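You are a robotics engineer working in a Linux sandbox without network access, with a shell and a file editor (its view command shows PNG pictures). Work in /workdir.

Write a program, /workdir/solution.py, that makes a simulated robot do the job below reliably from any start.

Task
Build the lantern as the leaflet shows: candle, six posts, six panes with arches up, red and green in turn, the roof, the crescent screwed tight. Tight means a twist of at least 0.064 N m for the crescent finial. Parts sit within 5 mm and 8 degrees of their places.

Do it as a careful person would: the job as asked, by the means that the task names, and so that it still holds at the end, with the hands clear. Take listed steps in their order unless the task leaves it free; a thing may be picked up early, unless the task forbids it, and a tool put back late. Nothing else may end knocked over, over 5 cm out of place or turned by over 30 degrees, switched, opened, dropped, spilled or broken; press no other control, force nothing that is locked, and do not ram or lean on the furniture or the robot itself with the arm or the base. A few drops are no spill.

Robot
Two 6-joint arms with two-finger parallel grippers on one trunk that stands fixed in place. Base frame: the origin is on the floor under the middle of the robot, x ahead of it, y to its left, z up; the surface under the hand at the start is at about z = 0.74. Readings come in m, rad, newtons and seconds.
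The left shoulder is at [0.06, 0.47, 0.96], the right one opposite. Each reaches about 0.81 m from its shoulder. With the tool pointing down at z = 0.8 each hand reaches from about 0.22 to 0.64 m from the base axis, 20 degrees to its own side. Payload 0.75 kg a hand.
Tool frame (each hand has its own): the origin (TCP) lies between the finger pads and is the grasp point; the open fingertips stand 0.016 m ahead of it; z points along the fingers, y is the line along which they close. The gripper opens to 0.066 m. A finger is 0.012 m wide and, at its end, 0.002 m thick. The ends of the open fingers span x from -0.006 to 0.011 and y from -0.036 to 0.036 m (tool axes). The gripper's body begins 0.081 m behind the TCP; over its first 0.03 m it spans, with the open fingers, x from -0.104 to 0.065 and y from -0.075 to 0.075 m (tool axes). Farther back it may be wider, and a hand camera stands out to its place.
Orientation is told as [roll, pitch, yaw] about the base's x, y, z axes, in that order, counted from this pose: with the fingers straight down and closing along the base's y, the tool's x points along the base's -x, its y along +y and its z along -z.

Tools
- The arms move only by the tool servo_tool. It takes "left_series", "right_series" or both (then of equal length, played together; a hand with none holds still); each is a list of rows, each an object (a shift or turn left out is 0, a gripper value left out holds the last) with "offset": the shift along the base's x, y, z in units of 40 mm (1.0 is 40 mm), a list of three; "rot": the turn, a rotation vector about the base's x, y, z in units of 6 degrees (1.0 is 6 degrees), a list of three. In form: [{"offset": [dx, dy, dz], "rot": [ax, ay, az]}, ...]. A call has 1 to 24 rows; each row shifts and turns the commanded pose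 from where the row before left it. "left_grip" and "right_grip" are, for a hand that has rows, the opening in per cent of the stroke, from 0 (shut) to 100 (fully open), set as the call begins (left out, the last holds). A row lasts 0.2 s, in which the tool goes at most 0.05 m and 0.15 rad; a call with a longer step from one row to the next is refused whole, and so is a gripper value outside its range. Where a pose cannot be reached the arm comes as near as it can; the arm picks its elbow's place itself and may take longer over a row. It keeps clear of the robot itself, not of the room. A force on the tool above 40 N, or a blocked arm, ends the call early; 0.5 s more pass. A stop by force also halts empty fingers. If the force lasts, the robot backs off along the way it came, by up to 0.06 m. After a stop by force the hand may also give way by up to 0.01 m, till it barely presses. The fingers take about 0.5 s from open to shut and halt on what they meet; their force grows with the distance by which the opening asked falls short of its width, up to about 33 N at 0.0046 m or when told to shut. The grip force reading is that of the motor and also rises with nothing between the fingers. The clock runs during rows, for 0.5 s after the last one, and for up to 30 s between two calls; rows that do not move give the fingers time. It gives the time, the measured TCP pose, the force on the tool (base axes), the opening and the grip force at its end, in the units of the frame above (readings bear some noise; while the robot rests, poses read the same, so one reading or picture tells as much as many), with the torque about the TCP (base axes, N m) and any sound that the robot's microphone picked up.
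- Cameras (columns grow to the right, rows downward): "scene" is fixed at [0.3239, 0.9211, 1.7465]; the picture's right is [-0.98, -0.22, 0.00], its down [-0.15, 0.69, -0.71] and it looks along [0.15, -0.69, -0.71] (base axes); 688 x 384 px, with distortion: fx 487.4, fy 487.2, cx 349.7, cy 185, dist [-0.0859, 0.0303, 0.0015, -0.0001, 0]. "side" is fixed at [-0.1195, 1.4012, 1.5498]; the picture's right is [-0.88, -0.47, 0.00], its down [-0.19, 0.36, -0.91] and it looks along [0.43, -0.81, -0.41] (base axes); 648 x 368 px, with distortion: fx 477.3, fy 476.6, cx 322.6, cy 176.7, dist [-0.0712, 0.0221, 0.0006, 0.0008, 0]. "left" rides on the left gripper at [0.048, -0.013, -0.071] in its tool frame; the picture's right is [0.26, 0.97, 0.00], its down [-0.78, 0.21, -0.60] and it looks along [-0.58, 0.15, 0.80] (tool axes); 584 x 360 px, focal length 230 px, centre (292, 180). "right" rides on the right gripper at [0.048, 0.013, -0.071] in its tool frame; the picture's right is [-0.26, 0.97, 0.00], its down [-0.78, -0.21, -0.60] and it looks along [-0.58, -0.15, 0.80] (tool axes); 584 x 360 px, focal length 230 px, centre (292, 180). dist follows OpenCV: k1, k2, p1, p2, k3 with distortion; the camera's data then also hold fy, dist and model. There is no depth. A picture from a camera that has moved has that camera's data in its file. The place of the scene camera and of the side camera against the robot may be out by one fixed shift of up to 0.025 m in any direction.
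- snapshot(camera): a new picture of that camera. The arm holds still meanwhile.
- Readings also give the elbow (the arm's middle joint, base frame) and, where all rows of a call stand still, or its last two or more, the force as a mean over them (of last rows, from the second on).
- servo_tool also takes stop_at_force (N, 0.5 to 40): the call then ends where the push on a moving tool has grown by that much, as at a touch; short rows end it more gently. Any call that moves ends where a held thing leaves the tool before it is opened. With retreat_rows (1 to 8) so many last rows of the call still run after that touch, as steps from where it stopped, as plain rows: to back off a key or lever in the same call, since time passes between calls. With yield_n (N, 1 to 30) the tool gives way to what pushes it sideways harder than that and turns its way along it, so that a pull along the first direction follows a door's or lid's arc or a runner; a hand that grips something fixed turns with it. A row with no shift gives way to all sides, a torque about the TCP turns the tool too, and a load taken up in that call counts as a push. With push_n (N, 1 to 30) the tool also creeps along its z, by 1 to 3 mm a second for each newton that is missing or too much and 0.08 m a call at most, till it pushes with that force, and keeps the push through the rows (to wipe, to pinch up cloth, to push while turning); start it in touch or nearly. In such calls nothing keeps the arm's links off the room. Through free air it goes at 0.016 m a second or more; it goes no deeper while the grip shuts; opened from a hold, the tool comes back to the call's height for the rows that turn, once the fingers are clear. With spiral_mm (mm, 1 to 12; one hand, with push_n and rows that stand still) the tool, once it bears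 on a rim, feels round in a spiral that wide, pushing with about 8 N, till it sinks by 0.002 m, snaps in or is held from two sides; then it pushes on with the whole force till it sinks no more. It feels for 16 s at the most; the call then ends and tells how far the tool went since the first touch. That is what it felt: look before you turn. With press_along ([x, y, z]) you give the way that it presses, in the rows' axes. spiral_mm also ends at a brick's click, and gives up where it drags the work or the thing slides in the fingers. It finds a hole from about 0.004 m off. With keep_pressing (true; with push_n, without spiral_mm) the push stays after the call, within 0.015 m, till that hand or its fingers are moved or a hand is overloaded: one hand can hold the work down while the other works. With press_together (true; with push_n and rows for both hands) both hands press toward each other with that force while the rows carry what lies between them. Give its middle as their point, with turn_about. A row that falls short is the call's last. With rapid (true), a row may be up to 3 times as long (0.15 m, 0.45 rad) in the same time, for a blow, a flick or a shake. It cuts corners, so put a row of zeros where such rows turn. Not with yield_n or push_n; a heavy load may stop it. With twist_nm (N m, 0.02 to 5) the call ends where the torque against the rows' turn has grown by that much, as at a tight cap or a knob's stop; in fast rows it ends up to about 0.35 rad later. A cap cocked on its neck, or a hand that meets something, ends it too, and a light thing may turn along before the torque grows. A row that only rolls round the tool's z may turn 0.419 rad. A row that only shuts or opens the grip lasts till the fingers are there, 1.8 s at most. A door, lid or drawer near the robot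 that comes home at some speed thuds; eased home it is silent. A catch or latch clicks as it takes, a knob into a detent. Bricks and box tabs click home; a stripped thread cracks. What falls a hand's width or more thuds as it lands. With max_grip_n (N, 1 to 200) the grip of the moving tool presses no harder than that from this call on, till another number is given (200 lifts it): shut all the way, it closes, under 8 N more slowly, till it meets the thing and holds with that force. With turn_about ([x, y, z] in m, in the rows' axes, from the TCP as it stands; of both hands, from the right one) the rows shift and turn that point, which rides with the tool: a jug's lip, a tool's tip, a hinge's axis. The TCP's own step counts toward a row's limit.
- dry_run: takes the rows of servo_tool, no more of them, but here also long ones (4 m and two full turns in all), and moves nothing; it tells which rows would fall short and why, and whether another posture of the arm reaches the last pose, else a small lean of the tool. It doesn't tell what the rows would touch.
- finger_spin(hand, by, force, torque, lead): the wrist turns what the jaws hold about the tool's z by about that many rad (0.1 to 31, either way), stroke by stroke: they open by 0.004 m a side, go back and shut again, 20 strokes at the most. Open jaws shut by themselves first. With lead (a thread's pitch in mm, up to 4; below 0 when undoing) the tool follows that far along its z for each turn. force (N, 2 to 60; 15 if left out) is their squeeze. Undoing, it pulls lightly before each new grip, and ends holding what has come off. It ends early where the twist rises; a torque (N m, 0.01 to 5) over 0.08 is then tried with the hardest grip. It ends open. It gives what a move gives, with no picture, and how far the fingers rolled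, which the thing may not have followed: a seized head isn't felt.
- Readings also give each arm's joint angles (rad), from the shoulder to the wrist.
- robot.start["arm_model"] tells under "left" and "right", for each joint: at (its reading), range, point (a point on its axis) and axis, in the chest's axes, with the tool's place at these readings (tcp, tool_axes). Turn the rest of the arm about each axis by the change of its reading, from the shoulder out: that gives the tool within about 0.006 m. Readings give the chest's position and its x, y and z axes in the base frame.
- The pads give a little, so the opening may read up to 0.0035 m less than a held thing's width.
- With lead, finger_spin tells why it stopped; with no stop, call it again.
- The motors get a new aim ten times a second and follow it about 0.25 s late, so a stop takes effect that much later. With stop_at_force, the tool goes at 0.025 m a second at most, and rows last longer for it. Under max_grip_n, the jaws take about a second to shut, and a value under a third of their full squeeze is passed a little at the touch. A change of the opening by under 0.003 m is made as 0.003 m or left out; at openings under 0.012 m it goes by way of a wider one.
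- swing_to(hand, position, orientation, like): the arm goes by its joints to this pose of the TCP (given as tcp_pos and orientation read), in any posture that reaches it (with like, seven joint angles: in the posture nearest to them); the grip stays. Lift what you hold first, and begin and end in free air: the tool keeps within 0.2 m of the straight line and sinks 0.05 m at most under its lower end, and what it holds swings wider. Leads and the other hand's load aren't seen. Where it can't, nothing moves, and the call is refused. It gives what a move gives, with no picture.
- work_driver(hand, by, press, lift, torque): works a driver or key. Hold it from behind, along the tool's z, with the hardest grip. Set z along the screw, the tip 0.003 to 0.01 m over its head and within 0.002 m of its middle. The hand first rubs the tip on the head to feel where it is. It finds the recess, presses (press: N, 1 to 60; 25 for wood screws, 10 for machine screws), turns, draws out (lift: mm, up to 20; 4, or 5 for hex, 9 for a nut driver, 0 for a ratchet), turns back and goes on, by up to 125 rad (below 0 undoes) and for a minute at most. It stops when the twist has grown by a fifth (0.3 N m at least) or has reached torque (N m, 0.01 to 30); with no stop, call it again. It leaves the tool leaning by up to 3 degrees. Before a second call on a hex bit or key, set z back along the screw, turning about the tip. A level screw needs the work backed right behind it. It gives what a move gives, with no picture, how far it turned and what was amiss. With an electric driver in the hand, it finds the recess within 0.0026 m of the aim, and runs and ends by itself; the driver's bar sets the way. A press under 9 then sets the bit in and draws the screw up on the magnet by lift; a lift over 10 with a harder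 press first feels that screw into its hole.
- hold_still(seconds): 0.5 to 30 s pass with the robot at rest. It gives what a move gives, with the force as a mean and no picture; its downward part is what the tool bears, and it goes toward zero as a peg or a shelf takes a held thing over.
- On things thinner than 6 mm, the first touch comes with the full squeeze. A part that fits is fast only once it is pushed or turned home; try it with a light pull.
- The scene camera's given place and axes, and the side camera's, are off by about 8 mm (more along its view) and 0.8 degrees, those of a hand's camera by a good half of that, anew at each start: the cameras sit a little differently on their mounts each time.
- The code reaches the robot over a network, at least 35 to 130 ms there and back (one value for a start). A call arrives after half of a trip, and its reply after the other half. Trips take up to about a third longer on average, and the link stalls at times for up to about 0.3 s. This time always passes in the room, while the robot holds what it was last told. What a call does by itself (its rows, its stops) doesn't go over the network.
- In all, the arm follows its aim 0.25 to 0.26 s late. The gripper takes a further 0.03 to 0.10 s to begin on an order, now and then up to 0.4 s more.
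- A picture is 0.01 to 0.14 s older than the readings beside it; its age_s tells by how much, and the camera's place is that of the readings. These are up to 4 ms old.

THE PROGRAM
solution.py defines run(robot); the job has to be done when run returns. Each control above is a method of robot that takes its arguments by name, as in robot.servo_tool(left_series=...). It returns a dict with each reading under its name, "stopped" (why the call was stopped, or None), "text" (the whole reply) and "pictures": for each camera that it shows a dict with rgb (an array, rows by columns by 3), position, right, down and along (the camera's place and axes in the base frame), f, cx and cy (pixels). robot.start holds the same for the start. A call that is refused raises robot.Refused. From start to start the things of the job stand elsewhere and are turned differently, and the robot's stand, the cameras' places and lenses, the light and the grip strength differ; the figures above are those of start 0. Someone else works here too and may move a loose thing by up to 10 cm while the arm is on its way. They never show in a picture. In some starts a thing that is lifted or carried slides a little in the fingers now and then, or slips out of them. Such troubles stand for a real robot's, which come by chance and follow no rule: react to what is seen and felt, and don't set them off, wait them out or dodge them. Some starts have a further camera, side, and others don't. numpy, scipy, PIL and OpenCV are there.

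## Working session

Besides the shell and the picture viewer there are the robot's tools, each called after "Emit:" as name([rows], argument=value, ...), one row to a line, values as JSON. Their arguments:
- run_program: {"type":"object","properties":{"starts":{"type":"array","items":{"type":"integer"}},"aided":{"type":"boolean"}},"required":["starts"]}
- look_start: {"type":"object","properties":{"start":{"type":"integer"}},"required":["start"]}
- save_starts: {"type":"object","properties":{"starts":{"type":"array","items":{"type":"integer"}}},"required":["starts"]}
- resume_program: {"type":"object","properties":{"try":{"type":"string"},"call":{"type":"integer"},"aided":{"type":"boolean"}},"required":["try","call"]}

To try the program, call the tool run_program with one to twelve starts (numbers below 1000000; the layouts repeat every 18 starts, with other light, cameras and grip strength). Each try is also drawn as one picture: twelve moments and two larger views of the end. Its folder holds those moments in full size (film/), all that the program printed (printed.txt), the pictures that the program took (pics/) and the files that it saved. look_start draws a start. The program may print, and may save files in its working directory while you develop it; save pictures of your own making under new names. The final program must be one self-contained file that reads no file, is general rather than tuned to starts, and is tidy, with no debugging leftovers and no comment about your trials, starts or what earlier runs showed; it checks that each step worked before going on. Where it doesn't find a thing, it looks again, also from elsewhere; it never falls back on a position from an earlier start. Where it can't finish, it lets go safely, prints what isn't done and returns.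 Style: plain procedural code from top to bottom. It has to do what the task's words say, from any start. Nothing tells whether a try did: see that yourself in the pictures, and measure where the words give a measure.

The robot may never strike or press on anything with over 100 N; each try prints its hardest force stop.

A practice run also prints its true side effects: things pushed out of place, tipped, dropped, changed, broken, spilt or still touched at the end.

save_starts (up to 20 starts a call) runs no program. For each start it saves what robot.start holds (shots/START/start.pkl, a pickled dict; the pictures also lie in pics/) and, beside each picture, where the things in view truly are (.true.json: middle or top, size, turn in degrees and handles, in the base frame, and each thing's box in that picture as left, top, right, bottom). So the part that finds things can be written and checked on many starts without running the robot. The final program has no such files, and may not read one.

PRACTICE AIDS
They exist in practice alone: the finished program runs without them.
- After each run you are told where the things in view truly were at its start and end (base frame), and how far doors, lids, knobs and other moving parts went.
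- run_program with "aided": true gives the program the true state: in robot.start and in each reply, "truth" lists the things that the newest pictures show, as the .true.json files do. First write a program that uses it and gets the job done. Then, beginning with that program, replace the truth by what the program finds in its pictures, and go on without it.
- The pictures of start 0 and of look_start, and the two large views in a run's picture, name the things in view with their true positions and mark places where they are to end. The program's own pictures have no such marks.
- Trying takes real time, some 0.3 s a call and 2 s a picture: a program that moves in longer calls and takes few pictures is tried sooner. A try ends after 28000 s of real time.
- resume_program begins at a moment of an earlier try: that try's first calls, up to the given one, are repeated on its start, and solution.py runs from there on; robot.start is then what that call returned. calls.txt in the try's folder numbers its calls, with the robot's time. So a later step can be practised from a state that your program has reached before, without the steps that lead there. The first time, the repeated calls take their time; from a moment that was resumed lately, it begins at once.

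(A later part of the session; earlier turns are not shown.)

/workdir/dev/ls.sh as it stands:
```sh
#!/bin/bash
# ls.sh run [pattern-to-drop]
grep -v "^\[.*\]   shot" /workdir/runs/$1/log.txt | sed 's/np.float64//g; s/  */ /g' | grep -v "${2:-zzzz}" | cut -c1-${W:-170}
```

```bash
cd /workdir; dev/ls.sh 025_start5 "endings\|detect\|gripped\|^ \|at grip" | head -30; grep -A30 Traceback runs/025_start5/log.txt | grep "line" | tail -5; dev/ls.sh 025_start7 "endings\|detect\|gripped\|^ \|at grip" | head -28; grep -B3 "seat candle" runs/025_start[257]/log.txt | grep shot | cut -c1-110
```

```text
[ 51.2 c28] CHECKPOINT survey call 28
[ 64.3 c30] pick candle left lean 0.59 [-1.69 -0.98 44.32] [-1.05 0.76 1.44 0.66 1.22 -2.2 ]
[ 73.4 c37] install candle left [-0.75 0.95 1.03 -0.19 0.65 0.34]
[ 88.3 c47] hover candle [-0.05 -0.44 10.23]
[ 89.5 c48] down [0.15 0.81 2.22] [6.3, -2.7, 10.0]
[ 90.5 c49] down [0.29 0.77 2.13] [4.1, -2.9, 10.8]
[ 94.8 c54] seat candle [ 0.62 -0.07 1.73 -23.76 -29.64 -0.1 ]
[ 94.8 c54] CHECKPOINT candle call 54
[ 98.4 c56] building place [380. 74. 751.31] [(0.509), (0.631)]
[ 105.4 c58] pick crescent right lean 0.07 [0. 8.43 9.88] [0.99 0.85 1.21 0.05 1.12 1.63]
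[ 139.6 c77] base grip right -0.05 [ 0.84 0.95 1.1 0.28 0.57 -0.53]
[ 159.8 c88] lifted [535.13 2.82 752.3 ] [13.1, 15.0, -11.3]
[ 159.8 c89] STOPPED servo_tool stopped in row 17 (right hand): the arm was blocked; the commanded pose is now the measured one
[ 163.7 c89] TROUBLE move_base stopped in row 17 (right hand): the arm was blocked; the commanded pose is now the measured one
[ 173.6 c96] Traceback (most recent call last):
KeyError: None

  File "solution.py", line 1897, in attempt
  File "solution.py", line 1835, in move_base
  File "solution.py", line 1385, in find
  File "solution.py", line 1352, in search
  File "solution.py", line 1273, in detect
[ 52.0 c28] CHECKPOINT survey call 28
[ 64.8 c30] pick candle right lean 0.39 [ 0. -0.29 44.54] [ 1.09 0.73 1.42 0.36 0.73 -1.08]
[ 82.2 c41] install candle right [ 0.83 0.86 1.13 0.09 0.76 -0.36]
[ 95.8 c51] hover candle [ 0.83 -1.56 5.63]
[ 96.8 c52] down [0.15 0.69 3.22] [-3.9, -5.0, 9.3]
[ 97.9 c53] down [0.36 0.94 3.12] [-1.1, -0.9, 10.7]
[ 101.8 c58] seat candle [ 0.77 -0.1 2.19 1.75 -33.76 0.21]
[ 101.8 c58] CHECKPOINT candle call 58
[ 105.6 c60] building place [326. 20. 751.03] [(0.523), (0.558)]
[ 117.1 c63] pick crescent right lean 0.28 [0. 8. 5.5] [ 0.95 0.57 1.81 -0.14 0.48 0.21]
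[ 156.8 c84] base grip right -0.61 [ 0.89 0.91 1.07 0.11 1. -0.82]
[ 171.6 c93] lifted [468.01 -10.33 754.2 ] [-5.9, -8.0, -11.2]
[ 175.4 c94] drawn [ 15.03 -28.57 -3.18 29.94 16.51 41.53] [19.3, 7.0, -8.6]
[ 184.9 c101] base at [ 6.85 -22.41 0.07 2.59 1.43 -41.76]
[ 184.9 c101] TROUBLE move_base the base did not come along
[ 184.9 c102] building place [338. 32. 752.42] [(0.519), (0.574)]
[ 184.9 c102] base grip left -0.82 [-0.93 0.81 1.24 0.01 1.06 -0.39]
[ 201.5 c111] lifted [342.27 4.11 752.99] [5.9, -9.0, -13.2]
[ 203.5 c112] drawn [ -0.2 -10.11 -1.8 17.09 5.03 -44.16] [-10.3, 4.1, -3.9]
[ 236.5 c133] base at [ 6.96 -23.23 0.11 -0.46 0.46 392.6 ]
[ 236.5 c133] TROUBLE move_base the base did not come along
[ 236.5 c134] building place [326. 20. 752.52] [(0.523), (0.558)]
[ 236.5 c134] base grip left -0.78 [-1.12 0.77 1.33 0.01 1.02 0.52]
[ 249.1 c141] lifted [345.1 8.98 753.05] [5.5, -11.2, -12.7]
[ 250.5 c142] drawn [ 4.17 7.68 -0.59 -10.92 7.41 15.81] [15.7, -17.7, -9.7]
[ 259.9 c149] base at [ 6.78 -3.12 0.1 0.19 -1.23 -21.65]
[ 259.9 c149] CHECKPOINT base call 149
[ 265.9 c151] pick post 2 left lean 0.39 [ 0. -0.29 107.54] [-0.67 0.28 1.95 -0.47 0.72 1.19]
runs/025_start2/log.txt-[  92.9 c54]   shot 22 right candle 0.65/66/s3.9 MOVED
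runs/025_start2/log.txt-[  92.9 c55]   shot 23 left base 0.78/286/s1.2
runs/025_start2/log.txt-[  92.9 c55]   shot 23 left candle X0.44/78/s1.9
runs/025_start2/log.txt-[ 128.6 c81]   shot 31 right candle 0.72/67/s2.4
runs/025_start2/log.txt-[ 128.6 c82]   shot 32 left base 0.78/351/s1.5
runs/025_start2/log.txt-[ 128.6 c82]   shot 32 left candle 0.74/77/s1.4
runs/025_start5/log.txt-[  94.8 c53]   shot 22 right candle 0.74/76/s1.8
runs/025_start5/log.txt-[  94.8 c54]   shot 23 left base 0.73/337/s1.8
runs/025_start5/log.txt-[  94.8 c54]   shot 23 left candle 0.68/76/s1.3
runs/025_start7/log.txt-[ 101.8 c57]   shot 22 left candle 0.73/75/s1.8
runs/025_start7/log.txt-[ 101.8 c58]   shot 23 right base 0.79/340/s0.7
runs/025_start7/log.txt-[ 101.8 c58]   shot 23 right candle 0.74/76/s2.2
```

```bash
cd /workdir; wc -l src/* dev/*; ls runs | tail -20
```

```text
    128 src/10_geometry.py
    294 src/20_shapes.py
    172 src/30_belief.py
    206 src/40_vision.py
    164 src/50_motion.py
    139 src/55_paths.py
     70 src/60_views.py
    230 src/62_search.py
    125 src/65_grips.py
    115 src/70_handling.py
    253 src/80_steps.py
     60 src/90_run.py
      0 dev/__pycache__
      4 dev/build.py
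     62 dev/dry.py
      2 dev/dryall.sh
     19 dev/e1.py
     16 dev/e10.py
     13 dev/e11.py
     34 dev/e12.py
     16 dev/e2.py
     17 dev/e3.py
     21 dev/e4.py
      9 dev/e5.py
     15 dev/e6.py
     22 dev/e7.py
     20 dev/e8.py
     17 dev/e9.py
     14 dev/ed.py
     53 dev/ex.py
     73 dev/exh.py
      3 dev/full.py
     72 dev/hooks.py
     26 dev/kin.py
      1 dev/lenses.pkl
     38 dev/lib.py
      3 dev/ls.sh
     16 dev/plot.py
     38 dev/replay.py
      5 dev/setd.py
     39 dev/shape.py
     30 dev/shapefit.py
     14 dev/sheet.py
     14 dev/show.py
     12 dev/sw.py
      9 dev/t1.py
     19 dev/t10.py
      7 dev/t11.py
     18 dev/t12.py
     10 dev/t13.py
     12 dev/t14.py
     18 dev/t15.py
     11 dev/t16.py
     22 dev/t17.py
      4 dev/t18.py
      4 dev/t19.py
     16 dev/t2.py
      9 dev/t20.py
     20 dev/t21.py
      8 dev/t22.py
      4 dev/t23.py
      5 dev/t24.py
     12 dev/t25.py
     20 dev/t26.py
     17 dev/t27.py
      5 dev/t3.py
     13 dev/t4.py
     28 dev/t5.py
      6 dev/t6.py
     14 dev/t7.py
     16 dev/t8.py
      1 dev/tail.py
    211 dev/vis.py
     13 dev/why.py
      5 dev/zoom.py
   3251 total
021_start3
022_start3
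023_start0
023_start1
023_start10
023_start11
023_start12
023_start13
023_start14
023_start17
023_start2
023_start8
024_start0
024_start10
024_start17
024_start3
025_start2
025_start5
025_start7
026_start2wc: dev/__pycache__: Is a directory
```

```bash
cd /workdir; cat src/10_geometry.py src/20_shapes.py
```

```text
"""Builds the lantern: candle, six posts, six panes, the roof and the crescent.

The hand cameras fit edge models of the parts to their pictures. One Kalman filter takes these
fits and keeps the poses of all parts together with the errors of the arms' own readings.
Every step is planned from that belief, looked at before it is done and checked afterwards.
Lengths are in metres and angles in radians; a pose is a 4 x 4 matrix.
"""
from contextlib import suppress
from functools import lru_cache
from itertools import islice, product
from types import SimpleNamespace

import cv2
import numpy as np
from scipy.sparse.csgraph import dijkstra
from scipy.spatial.transform import Rotation

# ---------------------------------------------------------------- poses

X, Y, Z = np.eye(3)


def turn(vector):
    return cv2.Rodrigues(np.asarray(vector, float))[0]


def turn_vector(matrix):
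    return Rotation.from_matrix(matrix).as_rotvec()


def pose(place=(0, 0, 0), axes=np.eye(3)):
    result = np.eye(4)
    result[:3, 3] = place
    result[:3, :3] = axes
    return result


def shift(x=0.0, y=0.0, z=0.0):
    return pose((x, y, z))


def spin(axis, angle):
    return pose(axes=turn(axis * angle))


def inverse(frame):
    return pose(-frame[:3, :3].T @ frame[:3, 3], frame[:3, :3].T)


def apply(frame, points):
    return points @ frame[:3, :3].T + frame[:3, 3]


def from_step(step):
    """The pose of a step: three shifts and a rotation vector."""
    return pose(step[:3], turn(step[3:]))


def to_step(frame):
    return np.r_[frame[:3, 3], turn_vector(frame[:3, :3])]


def adjoint(frame):
    """Turns small steps in the frame's own axes into steps in its parent's axes."""
    result = np.zeros((6, 6))
    result[:3, :3] = result[3:, 3:] = frame[:3, :3]
    result[:3, 3:] = np.cross(frame[:3, 3], frame[:3, :3].T).T
    return result


def length(vectors):
    return np.linalg.norm(vectors, axis=-1)


def unit(vectors):
    return vectors / np.maximum(length(vectors), 1e-12)[..., None]


def heading(vector):
    return np.arctan2(vector[1], vector[0])


def wrap(angle, period=2 * np.pi):
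    return (angle + period / 2) % period - period / 2


# ---------------------------------------------------------------- arm kinematics

HANDS = ("left", "right")
SIDE = {"left": 1, "right": -1}
OTHER = {"left": "right", "right": "left"}
SHOULDER = {hand: np.array([0.06, 0.47 * SIDE[hand], 0.96]) for hand in HANDS}
LINKS = np.array([[0, 0, 0], [0, 0, 0], [0.06, 0, 0.3], [0, 0, 0.2], [0, 0, 0.1], [0, 0, 0]])
JOINT_AXES = np.array([Z, Y, Y, Z, Y, Z])
UPPER_ARM, FOREARM, WRIST_TO_TCP = np.hypot(0.06, 0.3), 0.3, 0.1997


def arm_chain(hand, joints):
    """The tool's pose, and a point on each joint's axis with that axis."""
    place, axes, points, directions = SHOULDER[hand], np.eye(3), [], []
    for link, axis, angle in zip(LINKS, JOINT_AXES, joints):
        place = place + axes @ link
        points.append(place)
        directions.append(axes @ axis)
        axes = axes @ turn(axis * angle)
    return pose(place + WRIST_TO_TCP * axes[:, 2], axes), np.array(points), np.array(directions)


def arm_joints(hand, tool):
    """The joint angles for a tool pose, elbow up; out of reach, those of the stretched arm."""
    wrist = tool[:3, 3] - WRIST_TO_TCP * tool[:3, 2] - SHOULDER[hand]
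    crank = np.arctan2(0.06, 0.3)
    bend = np.arccos(np.clip((wrist @ wrist - UPPER_ARM ** 2 - FOREARM ** 2) / (2 * UPPER_ARM * FOREARM), -1, 1))
    shoulder = (np.arctan2(length(wrist[:2]), wrist[2]) - crank
                - np.arctan2(FOREARM * np.sin(bend), UPPER_ARM + FOREARM * np.cos(bend)))
    rest = (turn(Z * heading(wrist)) @ turn(Y * (shoulder + bend + crank))).T @ tool[:3, :3]
    return np.array([heading(wrist), shoulder, bend + crank, heading(rest[:, 2]),
                     np.arccos(np.clip(rest[2, 2], -1, 1)), np.arctan2(rest[2, 1], -rest[2, 0])])


def camera_mount(hand):
    """The hand camera as drawn, in the tool's frame."""
    side = SIDE[hand]
    along = unit(np.array([-0.5769, 0.1528 * side, 0.8024]))
    down = unit(np.cross(along, [0.256 * side, 0.9666, 0]))
    return pose((0.048, -0.0127 * side, -0.071), np.c_[np.cross(down, along), down, along])


# ---------------------------------------------------------------- shapes of the things
# A shape has edge points to match, round walls whose outline depends on the viewpoint,
# and convex solids that hide what lies behind them.

POST_RADIUS, POST_LENGTH = 0.006, 0.115
PANE_WIDTH, PANE_THICKNESS, PANE_HEIGHT = 0.047, 0.003, 0.112
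SOCKET_CIRCLE, BASE_FLOOR, WELL_TOP, SLOT_TOP, SOCKET_TOP = 0.068, 0.012, 0.0172, 0.0255, 0.0316
SLOT_CIRCLE = SOCKET_CIRCLE * np.cos(np.pi / 6)
RACK_FLOOR = 0.008
CANDLE_RADIUS, CANDLE_HEIGHT = 0.0187, 0.05
KNOB_RADIUS, KNOB_TOP, STUD_TOP = 0.0126, 0.078, 0.088
NUT_RADIUS = 0.0128

# What a thing's colour adds to the background's, as a direction in red, green and blue.
CONTRAST = {"brass": (0.6, 0.4, -1.0), "white": (0.8, 0.4, -0.2), "wax": (0, 0, 0), "black": (-0.5, -0.5, -0.5),
            "red": (0.5, -0.4, -0.7), "green": (-0.3, 0.3, -0.8)}
DARKER = (-1.0, -1.0, -1.0)


def new_shape(colour):
    return SimpleNamespace(colour=colour, edges=[], rounds=[], solids=[])


def corners(radius, z, count=6, centre=(0, 0)):
    angles = np.arange(count) * 2 * np.pi / count
    return np.c_[centre[0] + radius * np.cos(angles), centre[1] + radius * np.sin(angles), np.full(count, z)]


def rectangle(x0, x1, y0, y1, z):
    return np.array([[x0, y0, z], [x1, y0, z], [x1, y1, z], [x0, y1, z]])


def add_points(shape, points, along, contrast=(0, 0, 0), normal=Z):
    """Adds edge points; contrast is the change of colour toward their left, seen from the normal's side."""
    along = np.broadcast_to(along, points.shape)
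    shape.edges.append(np.c_[points, along, np.cross(normal, along), np.broadcast_to(contrast, points.shape)])


def add_edge(shape, start, end, spacing=0.005, **look):
    count = max(1, round(length(end - start) / spacing))
    add_points(shape, start + np.outer((np.arange(count) + 0.5) / count, end - start), unit(end - start), **look)


def add_outline(shape, outline, spacing=0.005, **look):
    for start, end in zip(outline, np.roll(outline, -1, axis=0)):
        add_edge(shape, start, end, spacing, **look)


def add_circle(shape, radius, z, count=20, centre=(0, 0), **look):
    add_points(shape, corners(radius, z, count, centre), np.cross(Z, corners(1, 0, count)), **look)


def add_solid(shape, lower, upper):
    """Adds the convex solid between two outlines that run anticlockwise as seen from the upper one."""
    up = np.cross(lower[1] - lower[0], lower[2] - lower[1])
    normals = unit(np.vstack([np.cross(np.roll(lower, -1, axis=0) - lower, upper - lower), up, -up]))
    planes = np.c_[normals, -(normals * np.vstack([lower, upper[0], lower[0]])).sum(1)]
    shape.solids.append((planes, np.vstack([lower, upper])))


def add_block(shape, lower, upper, spacing=0.005):
    """Adds a solid with all its edges."""
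    add_solid(shape, lower, upper)
    add_outline(shape, lower, spacing)
    add_outline(shape, upper, spacing)
    for start, end in zip(lower, upper):
        add_edge(shape, start, end, spacing)


def add_round(shape, radius, z0, z1, centre=(0, 0), top_radius=None, spacing=0.004):
    """Adds an upright cylinder or cone."""
    top_radius = top_radius or radius
    count = max(2, round((z1 - z0) / spacing))
    for part in (np.arange(count) + 0.5) / count:
        shape.rounds.append((*centre, z0 + part * (z1 - z0), radius + part * (top_radius - radius),
                             (top_radius - radius) / (z1 - z0)))
    add_solid(shape, corners(radius, z0, 12, centre), corners(top_radius, z1, 12, centre))


def finish(shape):
    """Packs a shape into arrays, with a cloud of surface points and a sphere round it all."""
    shape.edges = np.vstack(shape.edges or [np.zeros((0, 12))])
    shape.rounds = np.array(shape.rounds).reshape(-1, 5)
    most = max(len(planes) for planes, _ in shape.solids)
    shape.planes = np.array([np.resize(planes, (most, 4)) for planes, _ in shape.solids], np.float32)
    cloud = []
    for _, ends in shape.solids:
        lower, upper = np.split(ends, 2)
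        for start, end in zip(np.vstack([lower, lower, upper]), np.vstack([upper, np.roll(lower, 1, 0), np.roll(upper, 1, 0)])):
            cloud.append(np.linspace(start, end, 1 + int(np.ceil(length(end - start) / 0.006))))
    cloud = np.vstack(cloud)
    shape.cloud = cloud[np.unique(np.round(cloud / 0.003), axis=0, return_index=True)[1]]
    shape.vertices = np.vstack([ends for _, ends in shape.solids])
    shape.centre = (cloud.min(0) + cloud.max(0)) / 2
    shape.radius = length(cloud - shape.centre).max()
    return shape


def socket_pose(index):
    return spin(Z, index * np.pi / 3) @ shift(SOCKET_CIRCLE, 0, BASE_FLOOR)


def slot_pose(index):
    """Where a pane stands in the base: its x runs along the slot, its y across."""
    return spin(Z, (index + 0.5) * np.pi / 3) @ shift(SLOT_CIRCLE, 0, BASE_FLOOR) @ spin(Z, np.pi / 2)


def base_shape():
    shape = new_shape("brass")
    levels = [corners(*level) for level in ((0.094, 0), (0.094, 0.0045), (0.089, 0.0075), (0.089, BASE_FLOOR))]
    for level in levels:
        add_outline(shape, level, 0.007)
    for lower, upper in zip(levels, levels[1:]):
        add_solid(shape, lower, upper)
    for index in range(6):
        centre = socket_pose(index)[:2, 3]
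        add_round(shape, 0.0096, BASE_FLOOR, 0.031, centre, spacing=0.005)
        add_circle(shape, 0.0096, SOCKET_TOP, 16, centre)
        add_circle(shape, POST_RADIUS, 0.031, 16, centre, contrast=DARKER)
        for wall in (slot_pose(index), slot_pose(index) @ spin(Z, np.pi)):
            lower, upper = (apply(wall, rectangle(-0.023, 0.023, 0.0016, 0.0046, z)) for z in (0, SLOT_TOP - BASE_FLOOR))
            add_solid(shape, lower, upper)
            add_edge(shape, upper[1], upper[0], 0.007, contrast=DARKER)
            add_edge(shape, upper[2], upper[3], 0.007)
            add_edge(shape, lower[2], lower[3], 0.007)
    add_solid(shape, corners(0.0222, BASE_FLOOR, 12), corners(0.0222, WELL_TOP, 12))
    add_circle(shape, 0.02, WELL_TOP, 28)
    add_circle(shape, 0.0222, WELL_TOP, 28)
    return finish(shape)


def post_shape():
    shape = new_shape("brass")
    add_round(shape, POST_RADIUS, 0, POST_LENGTH)
    add_circle(shape, POST_RADIUS - 0.0003, 0.0003, 16)
    add_circle(shape, POST_RADIUS - 0.0003, POST_LENGTH - 0.0003, 24)
    return finish(shape)


def star(radius, height):
    return corners(1, 0, 16) * np.tile([radius, 0.56 * radius], 8)[:, None] + Y * height


def pane_shape(colour):
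    """The pane's x runs along its width; both faces show two stars under an arch, in gold."""
    shape = new_shape(colour)
    x, y = PANE_WIDTH / 2, PANE_THICKNESS / 2
    add_block(shape, rectangle(-x, x, -y, y, 0), rectangle(-x, x, -y, y, PANE_HEIGHT))
    gold = np.array({"red": (0.0, 1.0, 0.0), "green": (1.0, 0.0, 0.0)}[colour])
    half = np.array([[16.55, 12.1, 0], [16.55, 72, 0], [15.3, 79.9, 0], [10.8, 86.6, 0], [3, 92.1, 0], [0, 98.6, 0]]) / 1000
    arch = np.vstack([half, half[-2::-1] * (-1, 1, 1)])
    frame = np.array([[19.6, 84, 0], [19.6, 108, 0], [-19.6, 108, 0], [-19.6, 84, 0]]) / 1000
    for face in (spin(X, np.pi / 2) @ shift(z=y), spin(Z, np.pi) @ spin(X, np.pi / 2) @ shift(z=y)):
        for outline, contrast in ((star(0.0108, 0.065), gold), (star(0.0061, 0.0336), gold), (arch, -gold)):
            add_outline(shape, apply(face, outline), contrast=contrast, normal=face[:3, 2])
        for start, end in zip(frame, frame[1:]):
            add_edge(shape, apply(face, start), apply(face, end), contrast=-gold, normal=face[:3, 2])
    return finish(shape)


def candle_shape():
    shape = new_shape("wax")
    add_round(shape, CANDLE_RADIUS, 0, CANDLE_HEIGHT)
    add_circle(shape, CANDLE_RADIUS, 0, 32)
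    add_circle(shape, CANDLE_RADIUS, CANDLE_HEIGHT, 32)
    add_circle(shape, 0.0146, CANDLE_HEIGHT, 24)
    add_solid(shape, corners(0.003, CANDLE_HEIGHT), corners(0.0015, 0.066))
    return finish(shape)


def roof_shape():
    shape = new_shape("brass")
    add_block(shape, corners(0.0845, 0), corners(0.0845, 0.0164))
    tiers = [corners(*tier) for tier in ((0.07, 0.0164), (0.064, 0.0323), (0.046, 0.0485), (0.016, 0.0605))]
    for lower, upper in zip(tiers, tiers[1:]):
        add_solid(shape, lower, upper)
        add_outline(shape, lower)
        for start, end in zip(lower, upper):
            add_edge(shape, start, end)
    add_round(shape, KNOB_RADIUS, 0.0605, KNOB_TOP, spacing=0.002)
    add_circle(shape, KNOB_RADIUS, KNOB_TOP, 28)
    add_circle(shape, KNOB_RADIUS, 0.0605, 20)
    add_round(shape, 0.003, KNOB_TOP, STUD_TOP, spacing=0.002)
    add_circle(shape, 0.003, STUD_TOP, 10)
    return finish(shape)


def finial_shape():
    """The nut's hole is at the origin; the crescent lies in the plane y = 0."""
    shape = new_shape("brass")
    add_round(shape, NUT_RADIUS, 0, 0.013, spacing=0.002)
    add_circle(shape, NUT_RADIUS, 0, 32)
    add_circle(shape, 0.003, 0, 12, contrast=DARKER)
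    add_circle(shape, NUT_RADIUS, 0.013, 32)
    add_round(shape, 0.0117, 0.013, 0.019, top_radius=0.0034, spacing=0.002)
    add_round(shape, 0.0034, 0.019, 0.0222, spacing=0.002)
    centre, hollow = Z * 0.0393, Z * 0.0451
    angles = np.linspace(-2.5, 2.5, 13)
    outer = centre + 0.0171 * np.c_[np.sin(angles), 0 * angles, -np.cos(angles)]
    inner = hollow + 0.0127 * unit(outer - hollow)
    for index in range(12):
        piece = np.array([outer[index], outer[index + 1], inner[index + 1], inner[index]])
        add_solid(shape, piece + Y * 0.0015, piece - Y * 0.0015)
        for face in (piece + Y * 0.0015, piece - Y * 0.0015):
            add_edge(shape, face[0], face[1], 0.003)
            add_edge(shape, face[2], face[3], 0.003)
    return finish(shape)


POST_PLACES = [shift(x, y, RACK_FLOOR) for x in (-0.03, 0.03) for y in (-0.06, 0, 0.06)]
PANE_PLACES = [shift(x, y, RACK_FLOOR) @ spin(Z, np.pi / 2) for y in (-0.0425, 0.0425) for x in (-0.075, 0, 0.075)]


def post_rack_shape():
    shape = new_shape("white")
    add_block(shape, *(rectangle(-0.05, 0.05, -0.08, 0.08, z) for z in (0, RACK_FLOOR)))
    for place in POST_PLACES:
        add_round(shape, 0.01, RACK_FLOOR, 0.026, place[:2, 3], spacing=0.01)
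        add_circle(shape, 0.01, 0.026, 10, place[:2, 3])
    return finish(shape)


def pane_rack_shape():
    shape = new_shape("white")
    add_block(shape, *(rectangle(-0.0947, 0.0947, -0.075, 0.075, z) for z in (0, RACK_FLOOR)))
    for place in PANE_PLACES:
        lower, upper = (apply(place, rectangle(-0.025, 0.025, -0.004, 0.004, z)) for z in (0, 0.016))
        add_solid(shape, lower, upper)
        add_outline(shape, upper, 0.01)
    return finish(shape)


def add_box(shape, x0, x1, y0, y1, z0, z1):
    add_solid(shape, rectangle(x0, x1, y0, y1, z0), rectangle(x0, x1, y0, y1, z1))


@lru_cache(maxsize=None)
def fingers_shape(opening):
    """Both fingers in the tool's frame."""
    shape = new_shape("black")
    for side in (1, -1):
        root, tip, knuckle, carriage = (
            ((outline + Y * opening / 2) * (1, side, 1))[::side]
            for outline in (rectangle(-0.0248, 0.0215, 0.0058, 0.031, -0.05), rectangle(-0.0015, 0.0088, 0, 0.0002, 0.0159),
                            rectangle(-0.024, 0.03, 0.005, 0.033, -0.047), rectangle(-0.028, 0.038, 0.002, 0.036, -0.082)))
        add_solid(shape, root, tip)
        add_solid(shape, carriage, knuckle)
        add_edge(shape, tip[0], tip[1], 0.001)
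        for start, end in zip(root, tip):
            if start[0] > 0 or abs(start[1]) < opening / 2 + 0.01:
                add_edge(shape, 0.6 * start + 0.4 * end, end, 0.002)
    return finish(shape)


def palm_shape():
    """The gripper behind its fingers: rail, camera, the housing opposite, and wrist."""
    shape = new_shape("black")
    add_box(shape, -0.034, 0.036, -0.076, 0.076, -0.12, -0.081)
    add_box(shape, 0.036, 0.068, -0.026, 0.026, -0.095, -0.066)
    add_box(shape, -0.118, -0.034, -0.028, 0.028, -0.15, -0.081)
    add_box(shape, -0.036, 0.036, -0.036, 0.036, -0.23, -0.12)
    return finish(shape)


def limb_shape():
    shape = new_shape("black")
    add_box(shape, -0.035, 0.035, -0.035, 0.035, -0.03, 0.33)
    return finish(shape)


def stand_shape():
    """The beam that carries both arms."""
    shape = new_shape("black")
    add_box(shape, 0.05, 0.215, -0.62, 0.62, 0.78, 0.835)
    return finish(shape)


def leaflet_shape():
    """The room kept free for the leaflet, behind the mat's far edge."""
    shape = new_shape("white")
    add_solid(shape, rectangle(0.01, 0.2, -0.4, 0.4, 0), rectangle(0.06, 0.2, -0.4, 0.4, 0.25))
    return finish(shape)


def all_shapes():
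    return {"base": base_shape(), "post": post_shape(), "red pane": pane_shape("red"), "green pane": pane_shape("green"),
            "candle": candle_shape(), "roof": roof_shape(), "crescent": finial_shape(),
            "post rack": post_rack_shape(), "pane rack": pane_rack_shape(), "palm": palm_shape(), "limb": limb_shape(),
            "stand": stand_shape(), "leaflet": leaflet_shape()}


SHAPES = all_shapes()
```

```bash
cd /workdir; cat src/30_belief.py src/40_vision.py
```

```text
# ---------------------------------------------------------------- the belief
# Frames form a tree: mat and hands at the root, cameras on the hands, parts on the mat, in a
# hand or on the base. Each has six uncertain numbers; each arm has six joint offsets more.

FRAMES = {}
ARMS = {}
BELIEF = SimpleNamespace()
WOBBLE = np.array([0.0004] * 3 + [0.0025] * 3)  # what joint offsets leave unexplained of a hand's pose


def spread(along, around):
    return np.r_[np.broadcast_to(along, 3), np.broadcast_to(around, 3)]


def new_slot(sigmas):
    size = len(BELIEF.cov)
    BELIEF.cov = np.pad(BELIEF.cov, (0, 6))
    BELIEF.cov[size:, size:] = np.diag(np.square(sigmas))
    return slice(size, size + 6)


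def add_frame(name, parent, local, sigmas, kind=None):
    FRAMES[name] = SimpleNamespace(parent=parent, local=local, slot=new_slot(sigmas), kind=kind, home=(parent, local))


def reset_belief():
    FRAMES.clear()
    BELIEF.cov = np.zeros((0, 0))
    BELIEF.random = np.random.default_rng(0)
    BELIEF.mat_outline = None
    add_frame("mat", None, shift(0.45, 0, 0.752), spread((0, 0, 0.004), (0.002, 0.002, 0)))
    for hand in HANDS:
        ARMS[hand] = SimpleNamespace(offsets=np.zeros(6), slot=new_slot(np.full(6, 0.035)), joints=None, opening=0.066)
        add_frame(hand + " stand", None, np.eye(4), spread(0.001, 0))
        add_frame(hand, hand + " stand", np.eye(4), WOBBLE)
        add_frame(hand + " camera", hand, camera_mount(hand), spread((0.004, 0.004, 0.008), 0.008))


def locate(name):
    """A frame's pose in the base frame, and how that pose moves with the belief's numbers."""
    if name is None:
        return np.eye(4), np.zeros((6, len(BELIEF.cov)))
    frame = FRAMES[name]
    world, slopes = locate(frame.parent)
    if name in ARMS:
        tool, points, axes = arm_chain(name, ARMS[name].joints + ARMS[name].offsets)
        slopes[:, ARMS[name].slot] = np.c_[np.cross(points, axes), axes].T
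        world = world @ tool
    world = world @ frame.local
    slopes[:, frame.slot] = adjoint(world)
    return world, slopes


def where(name):
    return locate(name)[0]


def relate(name, origin):
    """A frame's pose in another frame, and how it moves, in its own axes, with the belief's numbers."""
    (world, slopes), (origin_world, origin_slopes) = locate(name), locate(origin)
    return inverse(origin_world) @ world, adjoint(inverse(world)) @ (slopes - origin_slopes)


def doubt(name, origin):
    """The covariance of a frame's pose against another frame."""
    slopes = relate(name, origin)[1]
    return slopes @ BELIEF.cov @ slopes.T


def learn(name, origin, weight, pull):
    """Kalman update with a measured step of a frame against another: its weight matrix and weight times step."""
    slopes = relate(name, origin)[1]
    shared = BELIEF.cov @ slopes.T
    gain = shared @ np.linalg.inv(np.eye(6) + weight @ slopes @ shared)
    change = gain @ pull
    cov = BELIEF.cov - gain @ weight @ shared.T
    BELIEF.cov = (cov + cov.T) / 2 + np.diag(np.square(0.04 * change))  # a large step is not quite linear
    for frame in FRAMES.values():
        frame.local = frame.local @ from_step(change[frame.slot])
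    for arm in ARMS.values():
        arm.offsets = arm.offsets + change[arm.slot]


def assume(name, origin, local, sigmas):
    """Takes it as known, to within sigmas, that a frame has this pose in another."""
    weight = np.diag(1 / np.square(sigmas))
    learn(name, origin, weight, weight @ to_step(inverse(relate(name, origin)[0]) @ local))


def loosen(name, sigmas, pivot=np.eye(4)):
    """Allows for a thing having moved by about so much along and round the axes of a pose in its frame."""
    slot, root = FRAMES[name].slot, adjoint(pivot) * sigmas
    BELIEF.cov[slot, slot] += root @ root.T


def slack(name, size):
    """The covariance of a thing having moved by about this size, in the ways that its support allows."""
    frame, shape = FRAMES[name], shape_of(name)
    if frame.parent in HANDS:
        pivot, sigmas = inverse(frame.local), (1, 0.03, 1, 0.3, 15, 0.3)
    elif frame.parent == "mat":
        pivot = inverse(frame.local) @ pose(apply(frame.local, shape.centre))
        sigmas = (1, 1, 0.05, 0.5, 0.5, 0.6 / shape.radius)
    else:
        pivot, sigmas = np.eye(4), (0.3, 0.3, 0.5, 8, 8, 4)
    root = adjoint(pivot) * sigmas * size
    return root @ root.T


def slacken(name, size):
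    slot = FRAMES[name].slot
    BELIEF.cov[slot, slot] += slack(name, size)


def put(name, parent, local, sigmas):
    """Forgets what was known of a frame and gives it a new pose."""
    frame = FRAMES[name]
    frame.parent, frame.local = parent, local
    BELIEF.cov[frame.slot] = BELIEF.cov[:, frame.slot] = 0
    loosen(name, sigmas)


def attach(name, parent):
    """From now on the frame rides with another parent."""
    frame = FRAMES[name]
    frame.local, slopes = relate(name, parent)
    frame.parent = parent
    BELIEF.cov[frame.slot] = slopes @ BELIEF.cov
    BELIEF.cov[:, frame.slot] = BELIEF.cov @ slopes.T


def note_joints(hand, joints):
    """Takes a new reading of an arm; the farther it has moved, the less holds of its last wobble."""
    arm, frame = ARMS[hand], FRAMES[hand]
    if arm.joints is not None:
        kept = np.exp(-np.abs(joints - arm.joints) @ (2.5, 2.5, 1.5, 1, 1, 0.5))
        frame.local = from_step(kept * to_step(frame.local))
        BELIEF.cov[frame.slot] *= kept
        BELIEF.cov[:, frame.slot] *= kept
        loosen(hand, WOBBLE * np.sqrt(1 - kept ** 2))
    arm.joints = joints


def things():
    """The names of the things whose place is known."""
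    return [name for name, frame in FRAMES.items() if frame.kind and any(rides_on(name, root) for root in ("mat", *HANDS))]


def rides_on(name, ancestor):
    parent = FRAMES[name].parent
    return parent is not None and (parent == ancestor or rides_on(parent, ancestor))


def held_by(hand):
    return next((name for name in things() if FRAMES[name].parent == hand), None)


def shape_of(name):
    return fingers_shape(round(ARMS[name].opening, 4)) if name in ARMS else SHAPES[FRAMES[name].kind]


def arm_parts(hand, joints, opening):
    """An arm's shapes with their poses, fingers first, for these readings."""
    tool, points, axes = arm_chain(hand, joints + ARMS[hand].offsets)
    tool = FRAMES[hand + " stand"].local @ tool @ FRAMES[hand].local
    parts = [(fingers_shape(round(opening, 4)), tool), (SHAPES["palm"], tool)]
    for start, end in ((points[2], points[4]), (points[1], points[2])):
        along = unit(end - start)
        parts.append((SHAPES["limb"], pose(start, np.c_[np.cross(axes[1], along), axes[1], along])))
    return parts


# ---------------------------------------------------------------- fitting shapes to pictures

PICTURE_NOISE = np.array([0.00015] * 3 + [0.0008] * 3)  # of a camera's pose, anew in each picture
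GOOD_FIT = 0.5


def new_shot(hand, picture):
    shot = SimpleNamespace(hand=hand, camera=hand + " camera", joints=ARMS[hand].joints, focal=picture["f"], rgb=picture["rgb"],
                           centre=np.array([picture["cx"], picture["cy"]]) - 0.5,
                           size=np.array(picture["rgb"].shape[1::-1]))
    shot.image = cv2.GaussianBlur(np.sqrt(shot.rgb.astype(np.float32) / 255), (0, 0), 0.5)
    return shot


def project(shot, points):
    return shot.focal * points[..., :2] / np.maximum(points[..., 2:], 1e-3) + shot.centre


def in_picture(shot, points, border=4):
    pixels = project(shot, points)
    return (points[..., 2] > 0.02) & ((pixels > border) & (pixels < shot.size - 1 - border)).all(-1)


def hidden(shape, points, eye, margin):
    """Which points lie behind the shape's solids, grown by the margin; all in the shape's frame."""
    result = np.zeros(len(points), bool)
    rays = unit(points - eye)
    near = length(np.cross(shape.centre - eye, rays)) < shape.radius + 2 * abs(margin)
    if near.any():
        planes = shape.planes.transpose(1, 0, 2)
        at_point = planes[..., :3] @ points[near].T.astype(np.float32) + (planes[..., 3:] - np.float32(margin))
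        closing = (planes[..., :3] @ eye + planes[..., 3] - margin).astype(np.float32)[..., None] - at_point
        crossing = -at_point / np.where(closing == 0, np.float32(1e-9), closing)
        enter, leave = np.where(closing < 0, crossing, 0).max(0), np.where(closing >= 0, crossing, 1).min(0)
        result[near] = (np.maximum(enter, 0) < np.minimum(leave, 1)).any(0)
    return result


def edges_from(shape, eye):
    """A shape's edge points together with the outlines of its round walls as seen from the eye."""
    centres, radii, slopes = shape.rounds[:, :3], shape.rounds[:, 3], shape.rounds[:, 4]
    toward = eye - centres
    cosine = (radii + slopes * toward[:, 2]) / np.maximum(length(toward[:, :2]), 1e-6)
    rows = [shape.edges]
    for side in (-1, 1):
        angle = heading(toward.T) + side * np.arccos(np.clip(cosine, -1, 1))
        outward = np.c_[np.cos(angle), np.sin(angle), 0 * angle]
        outline = np.c_[centres + radii[:, None] * outward, unit(Z + slopes[:, None] * outward), np.zeros((len(angle), 6))]
        rows.append(outline[np.abs(cosine) < 0.95])
    return np.vstack(rows)


def scenery(hand, name):
    """What may hide a thing from a hand's camera, but for that hand: each shape with its pose and a margin."""
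    other = OTHER[hand]
    return ([(shape, frame, 0.001) for shape, frame in arm_parts(other, ARMS[other].joints, ARMS[other].opening)]
            + [(shape_of(thing), where(thing), 0.0006) for thing in things() if thing != name])


def obstacles(shot, name):
    """All that may hide a thing in a shot, in the camera's frame."""
    camera = inverse(where(shot.camera))
    fingers = [] if name == shot.hand else [(shape_of(shot.hand), where(shot.hand), 0.0006)]
    return [(shape, camera @ frame, margin) for shape, frame, margin in fingers + scenery(shot.hand, name)]


def unhidden(points, blockers):
    """Which points, given in the camera's frame, no blocker hides."""
    free = np.ones(len(points), bool)
    for shape, frame, margin in blockers:
        back = inverse(frame)
        free[free] = ~hidden(shape, apply(back, points[free]), back[:3, 3], margin)
    return free


def visible_edges(shot, shape, seen, blockers):
    """The edge points in view with the shape at a pose in the camera's frame, and how each should look."""
    back = inverse(seen)
    eye = back[:3, 3]
    rows = edges_from(shape, eye)
    rays = unit(rows[:, :3] - eye)
    grazing = rows[:, 9:].any(1) & (np.abs((np.cross(rows[:, 3:6], rows[:, 6:9]) * rays).sum(1)) < 0.3)
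    rows = rows[in_picture(shot, apply(seen, rows[:, :3])) & (length(np.cross(rows[:, 3:6], rays)) > 0.25) & ~grazing]
    rows = rows[~hidden(shape, rows[:, :3], eye, -0.00025)]
    rows = rows[unhidden(apply(seen, rows[:, :3]), blockers)]
    points, near = rows[:, :3], apply(seen, rows[:, :3])
    pixels = project(shot, near)
    normals = unit(project(shot, apply(seen, points + 1e-4 * rows[:, 3:6])) - pixels)[:, ::-1] * (-1, 1)
    aside = np.c_[normals, 0 * normals[:, 0]] * near[:, 2:] * 1.2 / shot.focal
    ahead, behind = (hidden(shape, apply(back, 3 * (near + side * aside)), eye, 0) for side in (1, -1))
    inward = ahead.astype(int) - behind
    marked = rows[:, 9:].any(1)
    leftward = np.sign(((project(shot, apply(seen, points + 1e-4 * rows[:, 6:9])) - pixels) * normals).sum(1))
    contrast = np.where(marked[:, None], leftward[:, None] * rows[:, 9:], np.outer(inward, CONTRAST[shape.colour]))
    push = np.c_[normals, -(normals * near[:, :2]).sum(1) / near[:, 2]] * shot.focal / near[:, 2:] @ seen[:3, :3]
    return SimpleNamespace(points=points, pixels=pixels, normals=normals, inward=inward, marked=marked, contrast=contrast,
                           slopes=np.c_[push, np.cross(points, push)])


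def sample(image, pixels):
    flat = pixels.reshape(len(pixels), -1, 2).astype(np.float32)
    values = cv2.remap(image, flat[..., 0], flat[..., 1], cv2.INTER_CUBIC, borderMode=cv2.BORDER_REPLICATE)
    return values.reshape(pixels.shape[:-1] + image.shape[2:])


def edge_peaks(shot, edges, reach):
    """For each edge point, the best colour steps within reach pixels across it: their offsets and worth."""
    offsets = np.arange(-reach - 1, reach + 1.01, 0.5)
    across, along = edges.normals[:, None, None], edges.normals[:, None, None, ::-1] * (-1, 1)
    colours = sample(shot.image, edges.pixels[:, None, None] + offsets[:, None, None] * across
                     + np.array([[-1], [0], [1]]) * along).mean(2)
    steps = colours[:, 2:] - colours[:, :-2]
    agreement = (steps[:, 1:-1] @ edges.contrast[:, :, None])[..., 0]
    worth = np.where(edges.contrast.any(1)[:, None], np.clip(0.25 + 25 * agreement, 0.1, 1.5), 0.5)
    worth = np.where(edges.marked[:, None], np.where(agreement > 0, 1.0, 0.02), worth)
    before, here, after = (length(steps)[:, part] for part in (slice(-2), slice(1, -1), slice(2, None)))
    worth = np.where((here >= before) & (here > after) & (here > 0.02), worth * np.minimum(here / 0.15, 1), 0)
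    places = offsets[2:-2] + 0.25 * np.clip((before - after) / np.minimum(before - 2 * here + after, -1e-9), -1, 1)
    best = np.argsort(-worth, axis=1)[:, :8]
    return np.take_along_axis(places, best, 1), np.take_along_axis(worth, best, 1)


def search_step(slopes, places, worth, cov, reach):
    """An annealed random search for the step, of this covariance, that lays the edge points on peaks."""
    root = np.linalg.cholesky(cov + 1e-14 * np.eye(6))
    _, strengths, directions = np.linalg.svd(slopes @ root / np.sqrt(len(slopes)), full_matrices=False)
    effect = (slopes @ root @ directions.T).astype(np.float32)
    grid = np.arange(-reach, reach + 0.01, 0.25, dtype=np.float32)
    rows = np.arange(len(slopes)) * len(grid)
    tries, width = np.zeros((1, len(strengths))), 1.0
    for blur in (4, 3, 2.2, 1.6, 1.2, 0.9, 0.7):
        if blur > reach / 2:
            continue
        near = np.exp(-0.5 * np.square((grid - places[:, :, None].astype(np.float32)) / blur))
        reward = np.log1p(6 * (worth[:, :, None].astype(np.float32) * near).max(1))
        reward[:, [0, -1]] = 0
        for _ in range(2):
            jumps = BELIEF.random.normal(size=(400, len(strengths))) * width * BELIEF.random.uniform(0.2, 1, (400, 1))
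            tries = np.vstack([tries, tries[BELIEF.random.integers(len(tries), size=400)] + jumps])
            cells = np.clip(((tries.astype(np.float32) @ effect.T + reach) * 4 + 0.5).astype(np.int32), 0, len(grid) - 1)
            scores = reward.ravel()[rows + cells].sum(1) - 1.5 * np.square(tries).sum(1)
            tries = tries[np.argsort(-scores)[:30]]
            width = np.minimum(0.7, 0.8 * blur / np.maximum(strengths, 1e-9))
    return root @ directions.T @ tries[0]


def fit_shape(shot, shape, expected, cov, blockers):
    """Fits a shape near its expected pose in the camera's frame; None if too little of it is in view."""
    prior = np.linalg.inv(cov + 1e-12 * np.eye(6))
    seen, reach = expected, None
    while reach != 3:
        edges = visible_edges(shot, shape, seen, blockers)
        slopes = edges.slopes
        if len(slopes) < 12:
            return None
        scatter = np.sqrt(np.mean(((slopes @ cov) * slopes).sum(1)))
        reach = int(np.clip(2 + 3 * scatter, 5, 24)) if reach is None else 6 if reach > 9 else 3
        places, worth = edge_peaks(shot, edges, reach)
        so_far, step = to_step(inverse(expected) @ seen), np.zeros(6)
        if reach > 3:
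            window = np.linalg.inv(prior + slopes.T @ slopes / len(slopes) / (reach / 2) ** 2)
            step = search_step(slopes, places, worth, window, reach)
        for blur in (1, 1, 0.8, 0.7, 0.7, 0.7):
            likely = worth * np.exp(-0.5 * np.square((places - (slopes @ step)[:, None]) / blur))
            gaps = places[np.arange(len(places)), likely.argmax(1)]
            trust = likely.max(1) / (likely.max(1) + 0.1)
            weight = slopes.T @ (trust[:, None] * slopes)
            step = np.linalg.solve(weight + prior, slopes.T @ (trust * gaps) - prior @ so_far)
        seen = seen @ from_step(step)
    return SimpleNamespace(seen=seen, edges=edges, trust=trust, gaps=gaps - slopes @ step, quality=trust.mean(), weight=weight,
                           pull=slopes.T @ (trust * (gaps + slopes @ so_far)), step=so_far + step,
                           surprise=np.sqrt((so_far + step) @ prior @ (so_far + step)))


def fit_floor(name):
    """The covariance that no fit gets below: a shape is only so true, and a held thing gives in the pads."""
    frame = FRAMES[name]
    give = adjoint(inverse(frame.local)) * (0, 0.0002, 0, 0.006, 0, 0.006) * (frame.parent in HANDS)
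    return np.diag(np.square(spread(0.0001, 0.001))) + give @ give.T


def fit_thing(shot, name, moved=0.0):
    """Fits a thing where the belief expects it, allowing for it having moved by about so much."""
    cov = doubt(name, shot.camera) + fit_floor(name) + (slack(name, moved) if moved else 0)
    return fit_shape(shot, shape_of(name), relate(name, shot.camera)[0], cov, obstacles(shot, name))


def accept(shot, name, fit):
    floor = np.linalg.inv(np.eye(6) + fit.weight @ fit_floor(name))
    learn(name, shot.camera, floor @ fit.weight, floor @ fit.pull)


def merit(fit):
    """A fit's quality, less something for resting on few points or lying far from what was expected."""
    return 0.0 if fit is None else fit.quality - 2 / len(fit.trust) - 0.02 * max(0, fit.surprise - 3) ** 2


def see(shot, name):
    """Corrects the belief by a shot, if the thing shows in it at or near its expected place."""
    fits = [(fit_thing(shot, name, moved), moved) for moved in (0, 0.004)]
    fit, moved = max(fits, key=lambda option: merit(option[0]) - 20 * option[1])
    if merit(fit) < GOOD_FIT:
        return False
    slacken(name, moved)
    accept(shot, name, fit)
    return True
```

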